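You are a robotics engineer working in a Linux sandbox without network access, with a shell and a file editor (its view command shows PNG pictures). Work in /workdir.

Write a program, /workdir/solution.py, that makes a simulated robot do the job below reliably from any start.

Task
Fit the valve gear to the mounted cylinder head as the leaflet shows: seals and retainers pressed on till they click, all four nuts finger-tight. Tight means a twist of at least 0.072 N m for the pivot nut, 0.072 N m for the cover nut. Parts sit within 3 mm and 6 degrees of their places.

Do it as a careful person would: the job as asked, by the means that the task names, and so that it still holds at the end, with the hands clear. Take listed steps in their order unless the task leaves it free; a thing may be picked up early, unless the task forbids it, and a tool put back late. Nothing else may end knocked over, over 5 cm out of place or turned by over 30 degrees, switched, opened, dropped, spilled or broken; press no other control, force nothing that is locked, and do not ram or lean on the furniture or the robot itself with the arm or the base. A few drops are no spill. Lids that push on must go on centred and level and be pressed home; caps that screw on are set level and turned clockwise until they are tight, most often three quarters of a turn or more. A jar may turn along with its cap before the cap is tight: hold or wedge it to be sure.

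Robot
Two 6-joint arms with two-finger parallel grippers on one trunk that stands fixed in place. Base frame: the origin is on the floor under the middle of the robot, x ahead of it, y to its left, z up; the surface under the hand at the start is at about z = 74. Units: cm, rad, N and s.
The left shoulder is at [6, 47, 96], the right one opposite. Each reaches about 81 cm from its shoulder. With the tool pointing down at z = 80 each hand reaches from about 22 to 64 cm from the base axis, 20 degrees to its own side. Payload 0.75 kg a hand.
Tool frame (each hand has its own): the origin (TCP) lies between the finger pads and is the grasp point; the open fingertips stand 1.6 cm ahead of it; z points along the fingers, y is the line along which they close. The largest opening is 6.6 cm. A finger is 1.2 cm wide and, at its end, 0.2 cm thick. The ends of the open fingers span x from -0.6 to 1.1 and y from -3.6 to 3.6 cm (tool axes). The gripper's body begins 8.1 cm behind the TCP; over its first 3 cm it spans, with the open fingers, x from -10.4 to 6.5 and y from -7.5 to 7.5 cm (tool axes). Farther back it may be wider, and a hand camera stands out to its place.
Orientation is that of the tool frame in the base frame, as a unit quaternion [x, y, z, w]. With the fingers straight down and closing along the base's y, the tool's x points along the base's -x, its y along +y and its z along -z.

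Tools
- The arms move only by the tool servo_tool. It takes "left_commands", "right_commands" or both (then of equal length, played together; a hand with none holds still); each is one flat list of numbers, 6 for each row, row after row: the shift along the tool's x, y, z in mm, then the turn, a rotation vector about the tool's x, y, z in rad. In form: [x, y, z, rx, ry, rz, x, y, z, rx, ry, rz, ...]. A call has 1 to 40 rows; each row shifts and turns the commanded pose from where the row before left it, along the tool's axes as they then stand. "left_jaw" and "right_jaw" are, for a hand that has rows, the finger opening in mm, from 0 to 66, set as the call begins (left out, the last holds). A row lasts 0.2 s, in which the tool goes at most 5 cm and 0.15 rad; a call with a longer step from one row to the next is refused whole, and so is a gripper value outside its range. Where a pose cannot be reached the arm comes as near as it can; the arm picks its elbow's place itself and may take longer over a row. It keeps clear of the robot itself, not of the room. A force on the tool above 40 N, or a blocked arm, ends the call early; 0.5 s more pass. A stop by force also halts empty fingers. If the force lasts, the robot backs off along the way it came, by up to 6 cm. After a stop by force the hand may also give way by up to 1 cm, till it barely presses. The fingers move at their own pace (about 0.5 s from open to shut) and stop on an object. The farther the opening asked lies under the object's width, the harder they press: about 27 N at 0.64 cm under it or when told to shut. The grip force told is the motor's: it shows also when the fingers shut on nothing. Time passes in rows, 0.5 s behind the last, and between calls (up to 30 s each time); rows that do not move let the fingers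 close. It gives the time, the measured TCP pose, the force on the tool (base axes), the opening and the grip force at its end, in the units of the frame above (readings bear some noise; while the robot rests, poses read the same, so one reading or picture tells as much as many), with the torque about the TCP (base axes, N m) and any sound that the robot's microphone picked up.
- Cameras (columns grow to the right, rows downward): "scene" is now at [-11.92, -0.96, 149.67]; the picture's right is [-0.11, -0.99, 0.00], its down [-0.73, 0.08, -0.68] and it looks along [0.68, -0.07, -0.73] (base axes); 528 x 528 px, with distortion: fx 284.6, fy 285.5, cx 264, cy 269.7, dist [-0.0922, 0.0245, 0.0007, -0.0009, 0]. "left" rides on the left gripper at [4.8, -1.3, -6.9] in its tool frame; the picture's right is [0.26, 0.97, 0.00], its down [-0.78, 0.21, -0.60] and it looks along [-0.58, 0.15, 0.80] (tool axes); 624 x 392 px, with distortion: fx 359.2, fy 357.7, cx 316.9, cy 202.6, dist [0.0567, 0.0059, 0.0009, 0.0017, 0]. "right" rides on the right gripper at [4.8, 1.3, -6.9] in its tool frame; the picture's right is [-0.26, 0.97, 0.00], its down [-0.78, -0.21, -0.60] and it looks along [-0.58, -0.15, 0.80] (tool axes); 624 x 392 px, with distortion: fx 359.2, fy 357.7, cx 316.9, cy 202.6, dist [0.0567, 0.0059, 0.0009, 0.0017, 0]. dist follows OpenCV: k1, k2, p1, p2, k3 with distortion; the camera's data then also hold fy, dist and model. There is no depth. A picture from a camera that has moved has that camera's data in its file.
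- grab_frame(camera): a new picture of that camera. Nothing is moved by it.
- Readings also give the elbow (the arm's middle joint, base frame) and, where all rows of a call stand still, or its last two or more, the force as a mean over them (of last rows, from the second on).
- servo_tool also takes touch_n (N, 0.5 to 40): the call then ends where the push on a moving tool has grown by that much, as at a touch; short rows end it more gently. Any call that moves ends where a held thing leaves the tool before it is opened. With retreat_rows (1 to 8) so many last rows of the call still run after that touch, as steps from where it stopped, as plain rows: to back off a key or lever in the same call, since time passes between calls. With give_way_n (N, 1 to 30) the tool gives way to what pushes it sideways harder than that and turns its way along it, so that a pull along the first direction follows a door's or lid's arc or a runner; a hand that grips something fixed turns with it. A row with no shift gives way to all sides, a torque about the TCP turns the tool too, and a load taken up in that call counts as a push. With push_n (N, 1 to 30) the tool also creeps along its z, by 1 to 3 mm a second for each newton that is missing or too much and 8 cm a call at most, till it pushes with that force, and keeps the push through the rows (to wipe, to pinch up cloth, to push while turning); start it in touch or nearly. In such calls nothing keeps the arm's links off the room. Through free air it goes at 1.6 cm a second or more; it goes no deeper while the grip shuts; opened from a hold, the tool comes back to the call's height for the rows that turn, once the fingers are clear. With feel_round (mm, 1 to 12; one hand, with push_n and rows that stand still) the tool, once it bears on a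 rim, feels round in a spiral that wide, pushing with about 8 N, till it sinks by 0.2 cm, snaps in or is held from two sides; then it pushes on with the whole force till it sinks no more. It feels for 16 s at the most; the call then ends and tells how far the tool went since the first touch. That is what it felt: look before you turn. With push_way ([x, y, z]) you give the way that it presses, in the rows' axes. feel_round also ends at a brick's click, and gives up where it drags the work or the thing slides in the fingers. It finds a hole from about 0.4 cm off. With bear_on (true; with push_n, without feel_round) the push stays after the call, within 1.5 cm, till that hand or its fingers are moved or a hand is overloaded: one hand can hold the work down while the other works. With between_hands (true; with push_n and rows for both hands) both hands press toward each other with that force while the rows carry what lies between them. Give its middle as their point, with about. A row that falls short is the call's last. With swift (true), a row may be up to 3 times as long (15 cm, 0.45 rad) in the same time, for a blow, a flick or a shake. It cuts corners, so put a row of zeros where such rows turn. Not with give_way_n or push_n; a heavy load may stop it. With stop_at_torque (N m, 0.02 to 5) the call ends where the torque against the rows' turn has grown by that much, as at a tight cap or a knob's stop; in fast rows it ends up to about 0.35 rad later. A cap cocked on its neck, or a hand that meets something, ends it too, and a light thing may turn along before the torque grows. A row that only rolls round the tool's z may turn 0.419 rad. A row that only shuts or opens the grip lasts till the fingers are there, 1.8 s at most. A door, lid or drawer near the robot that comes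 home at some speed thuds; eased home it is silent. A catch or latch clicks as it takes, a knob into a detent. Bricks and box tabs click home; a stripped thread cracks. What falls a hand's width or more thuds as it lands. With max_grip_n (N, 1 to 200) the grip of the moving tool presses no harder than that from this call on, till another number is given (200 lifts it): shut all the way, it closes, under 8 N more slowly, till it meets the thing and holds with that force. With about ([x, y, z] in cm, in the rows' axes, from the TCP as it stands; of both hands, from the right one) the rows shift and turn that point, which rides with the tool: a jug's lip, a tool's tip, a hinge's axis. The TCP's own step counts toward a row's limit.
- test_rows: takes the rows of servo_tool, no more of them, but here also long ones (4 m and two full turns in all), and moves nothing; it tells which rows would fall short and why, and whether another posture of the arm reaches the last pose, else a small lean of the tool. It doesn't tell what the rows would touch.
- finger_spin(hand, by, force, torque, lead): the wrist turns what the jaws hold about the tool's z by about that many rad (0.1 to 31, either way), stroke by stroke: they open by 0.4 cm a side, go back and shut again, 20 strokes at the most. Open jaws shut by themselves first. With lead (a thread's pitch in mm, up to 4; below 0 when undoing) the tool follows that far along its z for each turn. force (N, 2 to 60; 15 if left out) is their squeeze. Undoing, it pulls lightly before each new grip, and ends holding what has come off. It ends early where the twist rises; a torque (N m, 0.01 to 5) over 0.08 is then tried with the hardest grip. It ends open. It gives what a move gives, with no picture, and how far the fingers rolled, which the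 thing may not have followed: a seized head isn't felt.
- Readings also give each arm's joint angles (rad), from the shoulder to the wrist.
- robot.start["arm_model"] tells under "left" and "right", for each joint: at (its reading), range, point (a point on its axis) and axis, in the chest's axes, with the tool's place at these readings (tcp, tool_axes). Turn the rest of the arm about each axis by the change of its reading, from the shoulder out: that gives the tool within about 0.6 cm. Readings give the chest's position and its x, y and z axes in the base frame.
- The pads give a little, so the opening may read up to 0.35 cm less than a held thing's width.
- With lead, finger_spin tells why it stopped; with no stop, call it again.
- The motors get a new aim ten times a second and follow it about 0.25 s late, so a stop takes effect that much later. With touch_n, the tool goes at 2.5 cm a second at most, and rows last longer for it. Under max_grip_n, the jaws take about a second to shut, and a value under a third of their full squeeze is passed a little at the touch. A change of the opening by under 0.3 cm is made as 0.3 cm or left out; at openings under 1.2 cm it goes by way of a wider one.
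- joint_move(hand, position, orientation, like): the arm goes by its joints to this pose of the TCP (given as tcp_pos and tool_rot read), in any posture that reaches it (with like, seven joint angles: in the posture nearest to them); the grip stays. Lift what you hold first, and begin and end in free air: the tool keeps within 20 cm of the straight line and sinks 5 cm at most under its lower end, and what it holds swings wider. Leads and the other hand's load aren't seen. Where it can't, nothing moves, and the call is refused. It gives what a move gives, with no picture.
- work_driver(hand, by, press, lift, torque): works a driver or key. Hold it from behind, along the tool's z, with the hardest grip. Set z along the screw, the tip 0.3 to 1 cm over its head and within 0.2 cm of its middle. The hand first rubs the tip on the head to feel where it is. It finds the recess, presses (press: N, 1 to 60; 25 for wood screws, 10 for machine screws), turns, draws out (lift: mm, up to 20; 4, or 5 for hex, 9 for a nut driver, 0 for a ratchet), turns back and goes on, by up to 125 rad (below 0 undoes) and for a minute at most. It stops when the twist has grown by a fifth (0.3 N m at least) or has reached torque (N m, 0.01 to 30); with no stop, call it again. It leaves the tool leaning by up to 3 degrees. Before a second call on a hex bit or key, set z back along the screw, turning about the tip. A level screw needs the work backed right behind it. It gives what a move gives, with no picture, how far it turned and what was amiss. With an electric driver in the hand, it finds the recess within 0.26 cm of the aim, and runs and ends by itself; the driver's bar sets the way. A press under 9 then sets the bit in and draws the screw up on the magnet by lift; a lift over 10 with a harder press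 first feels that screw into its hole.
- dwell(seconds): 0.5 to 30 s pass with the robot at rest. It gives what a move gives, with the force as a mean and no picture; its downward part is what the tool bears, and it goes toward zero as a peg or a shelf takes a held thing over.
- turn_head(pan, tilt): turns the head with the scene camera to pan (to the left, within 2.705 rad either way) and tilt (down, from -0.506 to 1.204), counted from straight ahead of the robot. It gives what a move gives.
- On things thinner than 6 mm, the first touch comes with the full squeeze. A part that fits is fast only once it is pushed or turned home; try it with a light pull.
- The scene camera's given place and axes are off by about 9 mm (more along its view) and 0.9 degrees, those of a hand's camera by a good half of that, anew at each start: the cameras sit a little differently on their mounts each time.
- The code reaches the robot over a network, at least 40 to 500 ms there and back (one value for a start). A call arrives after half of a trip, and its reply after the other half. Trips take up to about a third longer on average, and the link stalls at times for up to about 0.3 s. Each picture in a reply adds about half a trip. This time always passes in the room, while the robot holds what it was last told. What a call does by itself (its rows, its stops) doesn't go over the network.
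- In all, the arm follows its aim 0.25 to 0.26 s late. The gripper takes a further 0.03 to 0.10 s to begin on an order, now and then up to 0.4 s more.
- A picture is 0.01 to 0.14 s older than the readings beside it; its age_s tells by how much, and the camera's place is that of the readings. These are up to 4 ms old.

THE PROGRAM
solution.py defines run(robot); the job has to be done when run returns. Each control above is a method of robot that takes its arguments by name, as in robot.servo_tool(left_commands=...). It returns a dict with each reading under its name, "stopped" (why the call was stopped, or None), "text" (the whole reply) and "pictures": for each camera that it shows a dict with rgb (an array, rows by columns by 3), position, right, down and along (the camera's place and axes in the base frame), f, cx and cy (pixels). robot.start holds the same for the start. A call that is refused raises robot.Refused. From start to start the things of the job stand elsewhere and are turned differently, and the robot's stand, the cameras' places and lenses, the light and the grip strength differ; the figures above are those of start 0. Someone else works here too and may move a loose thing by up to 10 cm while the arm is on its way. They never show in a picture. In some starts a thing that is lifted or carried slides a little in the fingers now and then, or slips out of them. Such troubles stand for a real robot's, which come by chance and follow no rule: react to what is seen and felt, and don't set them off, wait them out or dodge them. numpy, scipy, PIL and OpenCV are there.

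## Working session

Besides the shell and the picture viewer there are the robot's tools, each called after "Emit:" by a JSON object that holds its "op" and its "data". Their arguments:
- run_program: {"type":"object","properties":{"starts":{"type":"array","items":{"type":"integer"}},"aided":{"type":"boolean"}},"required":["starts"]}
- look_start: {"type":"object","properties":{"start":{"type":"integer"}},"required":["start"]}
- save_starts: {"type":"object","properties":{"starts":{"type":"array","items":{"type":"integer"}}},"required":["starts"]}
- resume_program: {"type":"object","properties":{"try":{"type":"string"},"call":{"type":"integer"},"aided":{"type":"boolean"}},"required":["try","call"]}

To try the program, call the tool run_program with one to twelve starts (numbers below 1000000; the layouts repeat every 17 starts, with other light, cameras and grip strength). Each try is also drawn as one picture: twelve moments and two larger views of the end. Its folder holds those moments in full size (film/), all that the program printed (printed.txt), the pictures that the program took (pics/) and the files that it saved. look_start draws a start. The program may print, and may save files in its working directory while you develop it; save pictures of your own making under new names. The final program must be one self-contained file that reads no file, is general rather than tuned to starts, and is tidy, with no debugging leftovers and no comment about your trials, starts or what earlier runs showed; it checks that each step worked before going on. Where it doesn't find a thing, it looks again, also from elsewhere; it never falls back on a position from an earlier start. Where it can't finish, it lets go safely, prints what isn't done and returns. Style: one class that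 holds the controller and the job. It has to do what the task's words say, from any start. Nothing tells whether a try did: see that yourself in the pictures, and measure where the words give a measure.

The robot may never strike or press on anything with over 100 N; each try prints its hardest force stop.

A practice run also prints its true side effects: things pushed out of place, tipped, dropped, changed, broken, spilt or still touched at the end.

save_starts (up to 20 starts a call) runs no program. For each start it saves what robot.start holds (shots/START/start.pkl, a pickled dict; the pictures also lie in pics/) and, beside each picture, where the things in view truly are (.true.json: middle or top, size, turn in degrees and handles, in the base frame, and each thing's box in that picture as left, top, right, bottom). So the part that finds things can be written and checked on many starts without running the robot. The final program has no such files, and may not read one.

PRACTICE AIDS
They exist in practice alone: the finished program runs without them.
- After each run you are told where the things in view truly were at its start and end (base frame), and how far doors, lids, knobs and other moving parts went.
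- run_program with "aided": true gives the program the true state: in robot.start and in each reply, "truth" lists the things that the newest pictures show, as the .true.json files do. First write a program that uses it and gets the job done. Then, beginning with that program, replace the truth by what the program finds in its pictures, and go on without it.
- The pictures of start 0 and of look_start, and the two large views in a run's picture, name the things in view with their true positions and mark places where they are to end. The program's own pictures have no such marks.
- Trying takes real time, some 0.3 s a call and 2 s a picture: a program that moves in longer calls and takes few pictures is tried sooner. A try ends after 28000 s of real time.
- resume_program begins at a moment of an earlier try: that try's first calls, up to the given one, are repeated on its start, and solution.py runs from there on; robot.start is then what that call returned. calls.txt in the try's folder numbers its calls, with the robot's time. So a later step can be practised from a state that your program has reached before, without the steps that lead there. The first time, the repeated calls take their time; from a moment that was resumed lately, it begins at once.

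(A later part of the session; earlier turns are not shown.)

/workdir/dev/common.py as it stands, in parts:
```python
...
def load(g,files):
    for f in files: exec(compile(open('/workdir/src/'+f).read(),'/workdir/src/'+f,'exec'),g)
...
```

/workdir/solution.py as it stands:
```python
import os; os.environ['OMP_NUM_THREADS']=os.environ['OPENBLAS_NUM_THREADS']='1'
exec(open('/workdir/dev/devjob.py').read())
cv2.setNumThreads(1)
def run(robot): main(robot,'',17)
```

```bash
cd /workdir; cat > /tmp/ry.py <<'E'
import pickle,glob,sys,numpy as np
for run in sorted(glob.glob('/workdir/runs/'+sys.argv[1])):
    seq={}
    for f in sorted(glob.glob(run+'/v*.pkl'))[60:]:
        try: d=pickle.load(open(f,'rb'))
        except Exception as e: continue
        R=[t for t in d['truth'] or () if t['name']=='rocker arm' and 86.3<t['centre'][2]<87.1]
        for t in R:
            k=round(t['centre'][1]/2.2); k=round(t['centre'][1]); s=seq.setdefault(k,[]); v=(round(t['yaw']+90),round(t['tilt']))
            if not s or abs(s[-1][1][0]-v[0])>1: s.append((f[-7:-4],v))
    if seq:
        st=[l.split('STROKES')[1].strip() for l in open(run+'/log.txt') if 'STROKES' in l][:2]
        print(run[-12:],seq,st)
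E
python3 /tmp/ry.py '053*'; python3 /tmp/ry.py '047*'
```

```text
053_start112 {-6: [('120', (0, 0))], -10: [('126', (0, 0))]} ['right [25.   68.68  8.68] 0', 'right [10.   68.68  8.68] 0']
053_start115 {9: [('113', (0, 0))], 5: [('122', (0, 0))]} ['left [  5.    37.45 -82.55] 0', 'left [  25.     17.45 -102.55] 0']
053_start116 {-16: [('161', (0, 0))], -20: [('170', (-1, 0))]} ['right [  5.   103.74 -16.26] 0', 'right [  0.   153.74  33.74] 0']
053_start117 {24: [('140', (-1, 0))], 20: [('146', (2, 0))]} ['left [   0.   -29.4 -149.4] 0', 'left [  0.    90.72 -29.28] 0']
053_start118 {-1: [('104', (0, 0))], -5: [('113', (1, 0)), ('132', (-3, 0)), ('134', (-8, 0)), ('136', (-10, 1))]} ['right [40.  72.2 12.2] 0', 'left [ 45.   -14.82 -74.82] 0']
053_start119 {-1: [('105', (-1, 0))], -5: [('111', (1, 0)), ('132', (3, 1))]} ['right [ 20.   109.07 -10.93] 0', 'right [  0.   109.07 -10.93] 0']
053_start121 {4: [('125', (0, 0)), ('139', (-9, 1))], 0: [('131', (0, 0))]} ['right [45.   75.18 15.18] 0', 'left [ 35.  -12.7 -72.7] 0']
053_start123 {9: [('153', (0, 0)), ('184', (-4, 1))], 5: [('176', (-1, 0))]} ['left [  5.    28.47 -91.53] 0', 'left [  25.     18.47 -101.53] 0']
053_start124 {-6: [('090', (-1, 0))], -10: [('100', (0, 0))]} ['right [  5.   104.47 -15.53] 0', 'right [  0.   134.47  14.47] 0']
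053_start126 {-6: [('177', (-1, 0))], -10: [('183', (0, 0))]} ['right [15.   61.75  1.75] 0', 'right [  5.   111.76  -8.24] 0']
053_start127 {4: [('184', (0, 0))]} []
/047_start85 {-1: [('089', (0, 0))], -5: [('095', (1, 0))]} ['right [ 20.   109.09 -10.91] 0', 'right [  0.    49.07 -70.93] 0']
/047_start86 {24: [('124', (0, 0))], 20: [('130', (3, 1))]} ['left [   0.    -19.66 -139.66] 0', 'left [  0.    90.33 -29.67] 0']
/047_start87 {4: [('111', (2, 0))], 0: [('117', (0, 0)), ('136', (4, 1))]} ['right [45.   75.13 15.13] 0', 'left [ 40.   -12.74 -72.74] 0']
/047_start88 {9: [('167', (0, 0))], 5: [('176', (-1, 1))]} ['left [ 15.    -9.62 -69.62] 0', 'left [ 30.    -9.63 -69.63] 0']
/047_start89 {9: [('147', (0, 0))], 5: [('156', (0, 0))]} ['left [  5.    38.26 -81.74] 0', 'left [  25.     18.25 -101.75] 0']
/047_start90 {-6: [('097', (0, 1)), ('116', (4, 1))], -10: [('105', (1, 0))]} ['right [  5.   104.43 -15.57] 0', 'right [  0.   134.44  14.44] 0']
/047_start91 {24: [('085', (-1, 0))], 20: [('091', (0, 0))]} ['left [  0.    90.47 -29.53] 0', 'left [  0.    90.47 -29.53] 0']
/047_start92 {-6: [('122', (-2, 0)), ('136', (6, 1))], -10: [('128', (0, 0))]} ['right [15.   61.77  1.77] 0', 'right [  5.   111.77  -8.23] 0']
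/047_start93 {4: [('094', (0, 0))]} []
/047_start95 {-6: [('092', (0, 0))], -10: [('098', (0, 0))]} ['right [25.   68.65  8.65] 0', 'right [10.   68.65  8.65] 0']
/047_start96 {4: [('101', (0, 4)), ('115', (-2, 1))], 0: [('107', (0, 0))]} ['left [  5.  31. -89.] 0', 'left [  25.     11.01 -108.99] 0']
```

```bash
cd /workdir && wc -l src/*.py && ls && cat dev/go.sh && ls -d */ | head -30
```

```text
   193 src/a_geom.py
   209 src/b_view.py
   258 src/c_parts.py
    87 src/d_arm.py
   280 src/e_drive.py
   242 src/f_see.py
   513 src/g_plan.py
   457 src/h_act.py
   357 src/i_find.py
   150 src/j_job.py
  2746 total
dev
pics
runs
shots
solution.py
src
src_047
src_053
start0
#!/bin/sh
# usage: go.sh [resume] [upto]
printf "import os; os.environ['OMP_NUM_THREADS']=os.environ['OPENBLAS_NUM_THREADS']='1'\nexec(open('/workdir/dev/devjob.py').read())\ncv2.setNumThreads(1)\ndef run(robot): main(robot,'%s',%s)\n" "$1" "${2:-17}" > /workdir/solution.py
dev/
pics/
runs/
shots/
src/
src_047/
src_053/
start0/
```

```bash
cd /workdir && cat src/j_job.py && cat src/h_act.py
```

```text
    # -------------------------------------------------------------------------- the work

    def carry(self, thing, spot, plan):
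        self.show_plan(plan, thing)
        self.tried = (plan.arm.name, plan.hold.kind)
        self.pick(thing, plan)
        if plan.end is None:
            self.put_aside(plan.arm)
        elif not plan.final:
            self.set_down(plan.arm, plan.end)
        elif "nut" in spot.name:
            self.start_nut(plan.arm, spot, plan.end)
        else:
            self.put_on(plan.arm, spot, plan.end)

    def free_up(self, thing, spot):
        """Pushes a part over the bench till a hand can take it; tells whether there was a way to."""
        name, pushes = thing.name, 0
        while pushes < 8 and not self.within_reach(thing, spot, thing.pose):
            push = self.plan_shove(thing, spot)
            if push is None:
                break
            self.note("SHOVE", name, thing.pose[:2, 3], push.shift, push.arm.name, "rod" if push.load else "fingers", 180 - lean_of(push.grip) / DEG, push.grip[2, 0] > 0)
            self.shove(thing, push)
            thing, pushes = min(self.loose(name), key=lambda other: norm(middle_of(other) - middle_of(thing))), pushes + 1
        for arm in self.arms:
            if arm.holds:
                self.put_aside(arm)
        return pushes > 0

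    def look_ahead(self):
        """While a rod is still free to push with, brings the small parts for the later steps within reach."""
        self.tried = "look ahead"
        for name in ("rocker", "pivot nut", "cover nut") * (self.shunned[self.tried] < 3):
            for thing in self.loose(name):
                if thing in self.things:
                    self.free_up(thing, [spot for spot in self.seats if spot.name == name][-1])

    def fetch(self, spot):
        """Takes a part from the bench a step on toward its seat."""
        self.seek(spot.name)
        if spot.name == "rod":
            self.look_ahead()
        things = sorted(self.loose(spot.name), key=lambda thing: -thing.sure)[:self.needed()[spot.name]]
        for thing in sorted(things, key=lambda thing: -thing.pose[1, 3] * spot.place[1, 3]):
            plan = self.plan_carry(thing, spot)
            if plan:
                return self.carry(thing, spot, plan)
        if not any(self.free_up(thing, spot) for thing in things):
            for thing in things:
                self.lose(thing, has_toppled(thing))
            raise Trouble(f"no hand can take the {spot.name}")

    def check(self, spot):
        """Inspects the part on a seat, and does what is still needed to get it home."""
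        found = self.inspect(spot)
        if found.sure < SEEN:
            self.lose(spot.part, True)
            self.look_for_lost()
            if found.sure < 0.35 or not self.wanted()[spot.name]:
                raise Trouble(f"the {spot.name} is not on its seat")
        self.leave_on(spot, found.offset)
        if self.is_seated(spot, found.offset) and spot.efforts >= ("nut" in spot.name) + 2 * (spot.name in PRESSED):
            spot.done = True
        elif "nut" in spot.name:
            self.tighten(spot)
        elif spot.name in PRESSED:
            self.press(spot)
        else:
            spot.part.base, spot.part.spread = None, np.array([0.3, 0.3, 0.3, 0.06, 0.06, spot.part.spread[5]])
            plan = self.plan_carry(spot.part, spot)
            if plan is None:
                raise Trouble(f"the {spot.name} is caught where no hand can take it")
            self.carry(spot.part, spot, plan)

    def recover(self, spot):
        """After a setback, frees the hands: what is still held goes back on the bench."""
        for arm in (arm for arm in self.arms if not arm.parked):
            held = arm.holds
            self.call("dwell", seconds=1.0)
            if held:
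                offset = inv(self.head.pose) @ self.tool(arm) @ held.place
                over_seat = norm((offset - spot.place)[:2, 3]) < 1.2
                if arm.opening > 0.4 * held.hold.width:
                    rise = (spot.entry + 1.3 if over_seat else 3.4) - offset[2, 3]
                    self.slide(arm, shifted(self.tool(arm), max(rise, 0.1) * UP), speed=0.5, free=False)
                    self.put_aside(arm)
                    continue
                arm.holds, held.thing.pose = None, self.head.pose @ offset
                self.lose(held.thing, True)
                if over_seat:
                    self.leave_on(spot, pose(spot.place[:3, 3], yaw_of(offset)))
            elif arm.squeeze > 3 and arm.opening > 0.2:
                self.grip(arm, arm.opening + 0.9)
            if self.clearance(self.tool(arm), arm.opening) < 1.5 or self.tool(arm)[2, 3] < TABLE + 5:
                self.back_off(arm)

    def install(self, spot):
        """Gets a part home on its seat, meeting whatever goes wrong on the way."""
        self.shunned.clear()
        upset = False
        for _ in range(24):
            try:
                self.tried = None
                (self.recover if upset else self.check if spot.part else self.fetch)(spot)
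                upset = False
            except SETBACKS as trouble:
                print(f"{trouble}; trying again")
                self.note("TROUBLE", trouble)
                self.shunned[self.tried] += 1
                upset = True
            if spot.done and not upset:
                return
        raise Trouble(f"the {spot.name} could not be fitted")

    def work(self):
        self.get_ready()
        try:
            self.survey()
        except SETBACKS as trouble:
            print(f"{trouble}; going on with what has been found")
        for spot in self.seats:
            self.install(spot)

    def withdraw(self):
        """Leaves what is still held on the bench, takes the hands away and tells what is not done."""
        undone = [spot for spot in self.seats if not spot.done]
        for _ in range(3):
            try:
                if undone and self.head:
                    self.recover(undone[0])
                for arm in self.arms:
                    self.park(arm)
                break
            except SETBACKS as trouble:
                print(trouble)
        for arm in self.arms:
            if arm.holds:
                self.let_go(arm)
        print("not done: " + ", ".join(spot.name for spot in undone) if undone else "the valve gear is fitted")


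def run(robot):
    job = ValveGearJob(robot)
    try:
        job.work()
    except SETBACKS as trouble:
        print(trouble)
    job.withdraw()

    # ---------------------------------------------------------------- taking and leaving

    def aim_at(self, arm, point, distance, heading, tilt, over):
        """The tool's pose at which its camera has the point at this distance, just past the fingertips."""
        axes = tool_axes(heading, tilt, over)
        way = axes @ arm.mount[:3, :3] @ unit(np.array([0, 0.12, 1]))
        return pose(point - way * distance - axes @ arm.mount[:3, 3], axes=axes)

    def widest(self, tool, width, thing):
        """The widest useful opening that keeps the fingers off the neighbours."""
        spares = (2.4, 1.8, 1.3)
        return width + next((spare for spare in spares if self.clearance(tool, width + spare, thing) > 0.6), 0.9)

    def locate(self, arm, thing, around=0.0):
        """Sights a thing from close by, a rod with its stand, and also what stands so far around it."""
        view, target = self.look(arm), thing.base or thing
        in_view = sees(view, apply(target.pose, self.clouds[target.name][::7]), self.blockers(view, target)).mean() > 0.25
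        least = (0.55 if has_toppled(target) else 0.65) * usual_score(target.name, target.pose)
        if not self.sight(view, target, least) and in_view:
            self.lose(target, False)
            self.tried = None
            raise Trouble(f"the {thing.name} is no longer where it was")
        if thing.base:
            self.find_lean(view, thing)
        for other in self.things:
            apart = norm((other.pose - thing.pose)[:2, 3]) - other.form.radius
            if other is not target and not other.base and other.name != "leaflet" and apart < around:
                self.sight(view, other, 0.8 * usual_score(other.name, other.pose))

    def find_lean(self, view, rod):
        """Finds how a rod leans within the play of its hole in the stand."""
        upright, block = rod.base.pose @ pose(rod.offset[:3, 3], yaw_of(rod.offset)), [(self.forms["stand"], rod.base.pose)]
        leans = [np.zeros(3)] + [level(angle * DEG) * 2.5 * DEG for angle in range(0, 360, 45)]
        fits = [fit(view, rod.form, upright, [0.05, 0.05, 0.03, 2 * DEG, 2 * DEG, 0.001], block, 5,
                    upright @ pose(axes=turn(lean)), 6) for lean in leans]
        found = max(fits, key=lambda f: (f.score - 0.4) * f.length - 0.5 * f.surprise ** 2)
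        if found.score > 0.6 and found.length > 12:
            rod.offset = pose(rod.offset[:3, 3], axes=(inv(rod.base.pose) @ found.pose)[:3, :3])
            rod.pose = rod.base.pose @ rod.offset
        self.note("   lean", found.score, found.length, lean_of(found.pose) / DEG, self.true_near("rod", rod.pose))

    def pick(self, thing, plan):
        """Closes in on a thing by sight, takes it and lifts it."""
        arm, hold = plan.arm, plan.hold
        grip = inv(thing.pose) @ plan.start @ hold.take

        def grasp(rise=0.0):
            return shifted(thing.pose @ grip, (rise + self.dip_of(thing.pose @ grip, hold.span)) * UP)

        dip = self.dip_of(thing.pose @ grip, hold.span)
        self.travel(arm, self.stand_off(arm, grasp(), thing), max(hold.span + 2, 3.5))
        self.locate(arm, thing, 4 + thing.form.radius)
        askew = norm(step_between(self.tool(arm), grasp())[3:]) > 12 * DEG
        sagged = thing.name == "gasket" and self.dip_of(thing.pose @ grip, hold.span) > dip + 0.08
        if askew or sagged or self.reach_cost(arm, thing, thing.pose, grip, hold.span, 0.06) == math.inf:
            self.shunned[self.tried] -= 0.7
            raise Trouble(f"the {thing.name} lies otherwise than it seemed from afar")
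        self.slide(arm, grasp(1.3), opening=self.widest(grasp(), hold.span, thing))
        self.locate(arm, thing)
        self.slide(arm, grasp(0.4), speed=0.6)
        self.settle(arm, grasp(), 0.09, 0.09, tries=7)
        if thing.name == "gasket" and self.dip_of(thing.pose @ grip, hold.span) > 0.1:
            self.slide(arm, grasp(-0.2), push=-4 * UP)
        self.shut(arm, SQUEEZE.get(thing.name, 200))
        self.note("gripped", thing.name, arm.opening, arm.squeeze)
        if abs(arm.opening - hold.width) > 0.4:
            self.grip(arm, hold.span + 0.9)
            self.shunned[thing.name] += 1
            if not thing.seat:
                self.lose(thing, True)
            raise Trouble(f"the fingers missed the {thing.name}")
        self.forget(thing)
        tool, tip = self.tool(arm), pose([0, 0, 1.4])
        slip = np.kron(np.eye(2), tool[:3, :3].T) @ step_between(tool @ tip, thing.pose @ grip @ tip) * [1, 0, 1, 0, 1, 0]
        arm.holds = Record(thing=thing, hold=hold, seen=False, place=nudged(tip, slip) @ inv(tip) @ inv(hold.place))
        self.slide(arm, shifted(tool, self.rise_of(thing) * (thing.pose[:3, 2] if thing.base else UP)), speed=0.7, free=False)

    def back_off(self, arm, rise=1.5):
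        """Draws the empty hand up and back from where it worked."""
        tool, best = self.tool(arm), (-math.inf, None)
        for up, back in ((rise + 1, 3), (rise + 3, 0), (1, rise + 3), (rise + 1, 1), (0, rise + 2), (1, 1)):
            goal = shifted(tool, up * UP - back * tool[:3, 2])
            path = self.line(arm, [goal])
            if path is not None:
                room = min(self.clearance(blend(tool, goal, share), arm.opening, limit=0.6) for share in (0.2, 0.4, 0.7, 1))
                best = max(best, (room + 0.01 * (up + back), path), key=lambda row: row[0])
        self.glide(arm, best[1] or [arm.q - [0, 0.06, 0, 0, 0, 0]], 1.2, free=False)

    def let_go(self, arm, spare=0.7):
        held, arm.holds = arm.holds, None
        self.grip(arm, held.hold.width + spare)

    def set_down(self, arm, place):
        """Stands the held thing on the table, a rod in its stand."""
        held = arm.holds
        if held.thing.name == "rod":
            hole = min(self.free_holes(), key=lambda hole: norm((hole.base.pose @ hole.place - place)[:2, 3]))
            return self.put_on(arm, hole, place)

        def goal(rise):
            tool = shifted(place, rise * UP) @ inv(held.place)
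            return shifted(tool, self.dip_of(tool, held.hold.width) * UP)

        self.travel(arm, goal(2.0))
        self.look(arm)
        self.slide(arm, goal(0.4), speed=0.6)
        self.slide(arm, goal(-0.1), speed=0.2, free=False)
        self.let_go(arm, 0.9)
        self.things.append(self.new_thing(held.thing.name, place, 0.5))
        self.back_off(arm)

    def put_aside(self, arm):
        """Leaves the held thing on a free place, as upright as the way it lies in the fingers allows."""
        self.look(arm)
        thing, grip, width = arm.holds.thing, inv(arm.holds.place), arm.holds.hold.width
        rows = [(strain + 0.03 * norm((place - thing.pose)[:2, 3]), place) for turns in self.free_poses(thing)
                for strain, place in self.choices(arm, grip, turns, rise=2.0)[:3]]
        _, place = self.cheapest(sorted(rows, key=lambda row: row[0])[:60],
                                 lambda at: self.reach_cost(arm, thing, at, grip, width, -0.3))
        if place is not None:
            return self.set_down(arm, place)
        _, tool = self.plan_release(arm, thing, grip, width, self.free_places(thing, 8))
        self.travel(arm, None if tool is None else shifted(tool, 2 * UP))
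        self.slide(arm, tool, speed=0.4)
        self.let_go(arm, 1.2)
        thing.pose = tool @ inv(grip)
        self.lose(thing, True)
        self.slide(arm, shifted(tool, -2.5 * tool[:3, 2]), speed=0.5, free=False)
        self.back_off(arm)

    def shove(self, thing, push):
        """Pushes a part a little way over the bench and finds it again."""
        arm, was = push.arm, middle_of(thing)
        if push.rod:
            self.pick(push.rod, push)
        self.travel(arm, shifted(push.place @ push.grip, 3.5 * UP), None if arm.holds else 3.5)
        self.locate(arm, thing, 3)
        if arm.holds:
            arm.holds.base = self.head
            self.post_watch(arm, push.place @ push.grip)
            self.take_aim(arm)
        grip = pose(0.25 * UP) @ inv(arm.holds.place) if arm.holds else push.grip
        start = shifted(push.place @ grip, (middle_of(thing) - was) * [1, 1, 0])
        self.slide(arm, shifted(start, 1.5 * UP), speed=0.5, opening=None if arm.holds else 0.0, pause=4)
        self.slide(arm, shifted(start, 0.3 * UP), speed=0.3, free=False)
        self.settle(arm, start, 0.12, 0.1, inv(grip)[:3, 3], free=False)
        ran = self.slide(arm, shifted(start, push.shift), speed=0.3, free=False)
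< truncated lines 299-349 >
...eld.frame = self.pose_in(view, held.base)
        held.checked = bool(other) and self.cross_check(view, other)
        if not (view.shows_load or held.checked):
            raise Trouble(f"the {held.thing.name} does not show between the fingers")

    def leave_on(self, spot, offset):
        """Notes that a seat now has a part, which has this pose in its base's frame."""
        self.forget(spot.part)
        spot.part = self.new_thing(spot.name, spot.base.pose @ offset)
        spot.part.seat, spot.part.base, spot.part.offset = spot if spot.base is self.head else None, spot.base, offset
        self.things.append(spot.part)

    def pass_gate(self, arm, spot, gate):
        """Eases the held part past a stud's tip, a step or a hole's rim; tells whether it went."""
        tight, limp, depth = gate != spot.entry, spot.name == "gasket", 0.55 + 2 * spot.sway
        for attempt in range(8):
            aside = level(attempt * 2.4)[:2] * max(0.06, 0.6 * spot.sway) * math.sqrt(max(attempt - 1, 0))
            self.slide(arm, self.goal(arm, gate + 0.4, aside), speed=0.5, free=not tight)
            self.settle(arm, self.goal(arm, gate + 0.3, aside), 0.06, 0.25, arm.holds.place[:3, 3], tries=3 + 3 * limp, free=False)
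            self.state(arm, "over %.2f" % gate)
            if spot.sway:
                self.wiggle(arm, self.goal(arm, gate - 0.6, aside), spot.sway, 8)
            elif (attempt or tight) and not limp:
                self.wiggle(arm, self.goal(arm, gate - 0.25, aside), 0.09, 4)
            else:
                self.slide(arm, self.goal(arm, gate - 0.15, aside), speed=0.15, free=False)
            self.slide(arm, self.goal(arm, gate - depth, aside), speed=0.15, free=False)
            self.take_aim(arm)
            self.state(arm, "past")
            if self.is_past(arm, gate, 0.6 * depth, 0.35):
                return True
            self.lift_over(arm, gate)
            if self.is_rolling(arm, 9 * DEG):
                break
        return False

    def lift_over(self, arm, gate):
        self.slide(arm, shifted(self.tool(arm), (gate + 0.6 - self.height(arm, min)) * UP), speed=0.5, free=False)
        self.take_aim(arm)

    def lead_down(self, arm, spot, lowest):
        """Takes a part that has passed its gates as low as it goes; tells whether it is still past them."""
        limp = spot.name == "gasket"
        while self.height(arm) > lowest + 0.25:
            was = self.height(arm)
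            path = self.line(arm, [self.goal(arm, max(was - 1.0, lowest))])
            if path is None:
                break
            self.glide(arm, path, 0.25, free=False)
            if limp:
                self.take_aim(arm)
            self.state(arm, "down")
            if was - self.height(arm) < 0.4 * min(was - lowest, 1.0) or self.is_rolling(arm, 14 * DEG):
                if spot.name == "rod":
                    self.take_aim(arm)
                break
        return spot.name not in WATCHED or self.is_past(arm, spot.gates[-1], 0.2, 0.7)

    def bring_over(self, arm, spot, end):
        """Carries the held part to just above what leads it to its seat."""
        held = arm.holds
        held.base, held.frame, held.seated = spot.base, spot.base.pose, inv(spot.base.pose) @ end
        self.travel(arm, self.goal(arm, spot.entry + 1.3))
        self.take_aim(arm)
        self.slide(arm, self.goal(arm, spot.entry + 0.7), speed=0.6)
        if spot.name in WATCHED:
            self.post_watch(arm, self.goal(arm, spot.leave))
        self.take_aim(arm)

    def put_on(self, arm, spot, end):
        """Leads the held part down to its seat, or as near to it as the fingers can go, and lets go."""
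        held = arm.holds
        self.bring_over(arm, spot, end)
        lowest = self.depth_for(spot.base.pose @ held.seated, inv(held.place), held.hold.width - 0.2, spot)[0]
        if lowest > spot.gates[-1]:
            raise Trouble(f"the {spot.name} has shifted too far in the fingers")
        lowest = min(lowest, spot.gates[-1] - 0.55)
        self.sounds.clear()
        for tries_left in (2, 1, 0):
            passed = all(self.pass_gate(arm, spot, gate) for gate in spot.gates)
            if passed and self.lead_down(arm, spot, lowest):
                break
            if not (passed and tries_left):
                raise Trouble(f"the {spot.name} does not go on")
            self.lift_over(arm, spot.entry)
        self.let_go(arm)
        self.leave_on(spot, held.seated)
        self.back_off(arm, 1.5 if spot.name in PRESSED else 3)
        if spot.name in PRESSED:
            self.press(spot)

    def press(self, spot):
        """Presses a part down with both fingertips, harder and harder, till it clicks."""
        arm, axes = self.plan_press(spot)
        self.travel(arm, pressing_pose(spot, self.head.pose, axes, spot.entry + 1.2), 2.6)
        head = self.pose_in(self.look(arm), self.head)
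        top = pressing_pose(spot, head, axes, spot.place[2, 3])
        self.slide(arm, pressing_pose(spot, head, axes, spot.entry + 0.5), speed=0.6, opening=PRESSED[spot.name][1], pause=4)
        self.slide(arm, shifted(top, 0.7 * UP), speed=0.3, free=False)
        self.settle(arm, shifted(top, 0.5 * UP), 0.07, 0.3, tries=3, free=False)
        self.slide(arm, top, speed=0.2, free=False)
        slid = False
        for force in (6, 12, 18, 24, 30 + 4 * min(spot.efforts, 2)):
            ran = self.slide(arm, top, push=-force * UP) if not (self.clicked() or slid) else False
            slid = arm.opening > PRESSED[spot.name][1] + 0.2 or self.tool(arm)[2, 3] < top[2, 3] - 0.7
            self.note("    press", force, step_between(top, self.tool(arm))[:3] * 10, arm.force, arm.opening)
            if not ran:
                break
        spot.done, spot.efforts = self.clicked(), spot.efforts + (not slid)
        if slid:
            self.grip(arm, grips_of(spot.name)[0][4] + 0.5)
        self.slide(arm, shifted(top, 0.5 * UP), speed=0.3, free=False)
        self.slide(arm, pressing_pose(spot, head, axes, spot.entry + 0.3), speed=0.6, free=False)
        self.back_off(arm, 2)

    def clicked(self):
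        return "snap" in self.sounds or "click" in self.sounds

    # ---------------------------------------------------------------------------- nuts

    def start_nut(self, arm, spot, end):
        """Sets the held nut on its stud and turns it till the thread holds it against a light pull."""
        held = arm.holds
        self.bring_over(arm, spot, end)
        for attempt in range(8):
            aside = level(attempt * 2.4)[:2] * 0.06 * math.sqrt(max(attempt - 1, 0))
            self.slide(arm, self.goal(arm, spot.entry + 0.4, aside), speed=0.5)
            self.settle(arm, self.goal(arm, spot.entry + 0.3, aside), 0.05, 0.25, held.place[:3, 3], tries=4, free=False)
            self.wiggle(arm, self.goal(arm, spot.leave - 0.2, aside), 0.07 if attempt else 0.03, 3)
            self.state(arm, "on")
            self.slide(arm, *(self.goal(arm, spot.leave - 0.25, aside, -angle * DEG) for angle in range(10, 61, 10)),
                       speed=2.5, free=False)
            self.state(arm, "turned")
            self.slide(arm, self.goal(arm, spot.leave + 0.6, aside, -60 * DEG), speed=0.15, free=False)
            self.take_aim(arm)
            self.state(arm, "pulled")
            if self.height(arm) < spot.leave + 0.27:
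                self.slide(arm, self.goal(arm, spot.leave, aside, -60 * DEG), speed=0.3, free=False)
                self.let_go(arm, 0.9)
                self.leave_on(spot, shifted(held.seated, (spot.leave - spot.place[2, 3]) * UP) @ pose(yaw=-60 * DEG))
                self.back_off(arm, 1.0)
                return
            self.slide(arm, *(self.goal(arm, spot.entry + 0.8, yaw=-angle * DEG) for angle in range(60, -1, -10)), speed=3)
            self.take_aim(arm)
        raise Trouble(f"the {spot.name} does not take the thread")

    def tighten(self, spot):
        """Turns a started nut stroke by stroke, till it stands still and its corners force a firm grip apart."""
        nut, (*_, flats, width, _) = spot.part, grips_of(spot.name)[0]
        plan = self.plan_strokes(spot, width)
        arm, head, z, trim, misses = plan.arm, self.head.pose, nut.offset[2, 3], 0.0, 0
        self.note("STROKES", arm.name, np.degrees([plan.tilt, plan.first, plan.last]), plan.over)

        def at(heading, rise=0.0):
            return shifted(stroke_pose(spot, head, z, heading, plan.tilt, plan.over), (trim + rise) * UP)

        def swing_to(heading):
            now = plan.first + wrap(yaw_of(self.tool(arm) @ inv(at(plan.first))) + 1) - 1
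            headings = np.linspace(now, heading, int(abs(heading - now) / (8 * DEG)) + 2)[1:]
            self.slide(arm, *map(at, headings), speed=4, free=False)
            return arm.opening

        first, doubtful = plan.first - (plan.first - yaw_of(nut.pose) - flats + 5 * DEG) % (60 * DEG) + 5 * DEG, False
        self.travel(arm, at(first, 1.8), width + 1.1)
        head = self.pose_in(self.look(arm), self.head)
        self.slide(arm, at(first, 0.3), speed=0.5)
        for stroke in range(70):
            self.settle(arm, at(first), 0.12, 0.17, turned=3 * DEG, tries=4, free=False)
            stops = [first - angle * DEG for angle in ((2, 15, 30, 45) if doubtful else (25,))]
            stops = [heading for heading in stops if heading > plan.last] + [plan.last]
            self.grip(arm, 0, 5, max_grip_n=24 if doubtful else 16)
            if arm.opening > width + 0.12:
                self.grip(arm, 0, 2)
            sunk = apply(at(first), [0, 0, 1.6])[2] - apply(self.tool(arm), [0, 0, 1.6])[2] > 0.3
            widths = [math.inf] if sunk or arm.opening > width + 0.22 else [*map(swing_to, stops)]
            self.grip(arm, width + 1.0, 2)
            self.stroked(stroke, widths, width, doubtful, z, trim, arm)
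            if min(widths) < width - 0.3 or max(widths) > width + 0.28:
                trim, misses = trim + (0.1 if min(widths) > width - 0.3 else -0.1), misses + 1
                if abs(trim) > 0.45 or misses > 12:
                    raise Trouble(f"the fingers keep missing the {spot.name}")
            elif doubtful and np.max(widths - np.minimum.accumulate(widths)) > 0.07:
                spot.efforts += 1
                break
            else:
                doubtful = max(widths) > width + 0.03
                z = max(z - PITCH * (first - plan.last) / (2 * math.pi), spot.place[2, 3])
            first = plan.first
            swing_to(first)
        self.leave_on(spot, shifted(nut.offset, (z - nut.offset[2, 3]) * UP))
        self.slide(arm, at(plan.last, 1.2), speed=0.6, free=False)
        self.back_off(arm, 1)

    # ------------------------------------------------------------------------- checking

    def side_views(self, thing):
        """Rows of (free arm, tool pose) from which a thing's height shows, the best first."""
        point, rows = middle_of(thing), []
        point[2] = apply(thing.pose, thing.form.corners)[:, 2].max() - 0.5
        for arm, swerve, tilt, distance in itertools.product(self.arms, np.arange(-1.2, 1.3, 0.4), (5, 20), (16, 21)):
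            heading = bearing(point - arm.links.shoulder) + swerve
            tool = self.aim_at(arm, point, distance + thing.form.radius, heading, tilt * DEG, 0)
            if not arm.holds and self.strain(arm, tool) < 3 and self.clearance(tool, 6.6) >= 1.5:
                view = Record(**{**vars(arm.view), "pose": tool @ arm.mount, "held": [(fingers_form(6.6), inv(arm.mount))]})
                edge = outline(view, thing.form, thing.pose, self.blockers(view, thing))
                turning = np.abs(self.joints_for(arm, tool) - arm.q).max()
                rows.append((edge.weights @ np.abs(edge.jacobian[:, 2]) * (0.3 if arm.parked else 1 - 0.1 * turning), arm, tool))
        chosen = []
        for _, arm, tool in sorted(rows, key=lambda row: -row[0]):
            if all(norm(step_between(tool, other)[3:]) > 0.7 for _, other in chosen):
                chosen.append((arm, tool))
        return chosen

    @staticmethod
    def perches(spot):
        """The poses, from its seat, in which a part may have come to rest."""
        rises = np.arange(0, spot.entry + 0.3 - spot.place[2, 3], 0.3)
        poses = [pose(rise * UP, yaw) for rise in rises for yaw in (np.arange(4) * 15 * DEG if "nut" in spot.name else (0,))]
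        if spot.name == "gasket":
            for tilt, side, yaw in itertools.product(np.arange(-32, 33, 8) * DEG, (5.7, -5.7), (-8 * DEG, 0, 8 * DEG)):
                poses.append(pose([0, side, 4.6 * abs(math.sin(tilt))], axes=about_z(yaw) @ about_y(tilt)) @ pose([0, -side, 0]))
            for tilt, x, z in itertools.product(np.arange(-30, 31, 10) * DEG, (-3, -1.5, 0, 1.5, 3), (2, 3.3, 4.6)):
                poses.append(pose([x, 0, z], axes=about_y(tilt)))
        return poses

    def inspect(self, spot):
        """Looks at a seat from the side; its part's pose in the head's frame and how sure that is."""
        thing, best = spot.part, Record(sure=0.0)
        seated = pose(spot.place[:3, 3], yaw_of(thing.offset))
        spread = [0.1, 0.1, 0.15, 0.05, 0.05, 0.1 if PERIOD[spot.name] else 0.001]
        for count, (arm, tool) in enumerate(self.side_views(thing)[:3]):
            self.travel(arm, tool, 6.6)
            view = self.look(arm)
            head, others = self.pose_in(view, self.head), self.blockers(view, thing)
            self.read_colours(view)
            fits = [fit(view, thing.form, head @ seated @ perch, spread, others, reach=4, tries=8) for perch in self.perches(spot)]
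            for found in fits:
                found.offset = inv(head) @ found.pose
                found.sure = found.score * self.tinted(view, spot.name, found.pose, others)
                found.sure += 0.05 * self.is_seated(spot, found.offset)
            self.inspected(view, spot, head, fits, max(fits, key=lambda f: f.sure))
            best = max(fits + [best], key=lambda f: f.sure)
            if best.sure > SEEN and (self.is_seated(spot, best.offset) or count or "nut" in spot.name):
                break
        return best

    def tinted(self, view, name, place, others):
        """Up to 1, how well the pixels in which a part should show have its tint."""
        if name not in LOOKS or LOOKS[name][0] == "steel":
            return 1.0
        points = apply(place, self.clouds[name][::3])
        u, v = np.round(project(view, points[sees(view, points, [(self.forms[name], place), *others])])).astype(int).T
        return min(0.4 + swell(view.tints[LOOKS[name][0]], 1)[v, u].sum() / (len(u) + 1) / LOOKS[name][1], 1.0)

    @staticmethod
    def is_seated(spot, offset):
        miss = step_between(spot.place, offset)
        turned = abs(wrap(yaw_of(offset), spot.period)) if spot.period else 0
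        return bool(norm(miss[:2]) < 0.25 and abs(miss[2]) < 0.3 and lean_of(offset) < 5.5 * DEG and turned < 4.5 * DEG)
```

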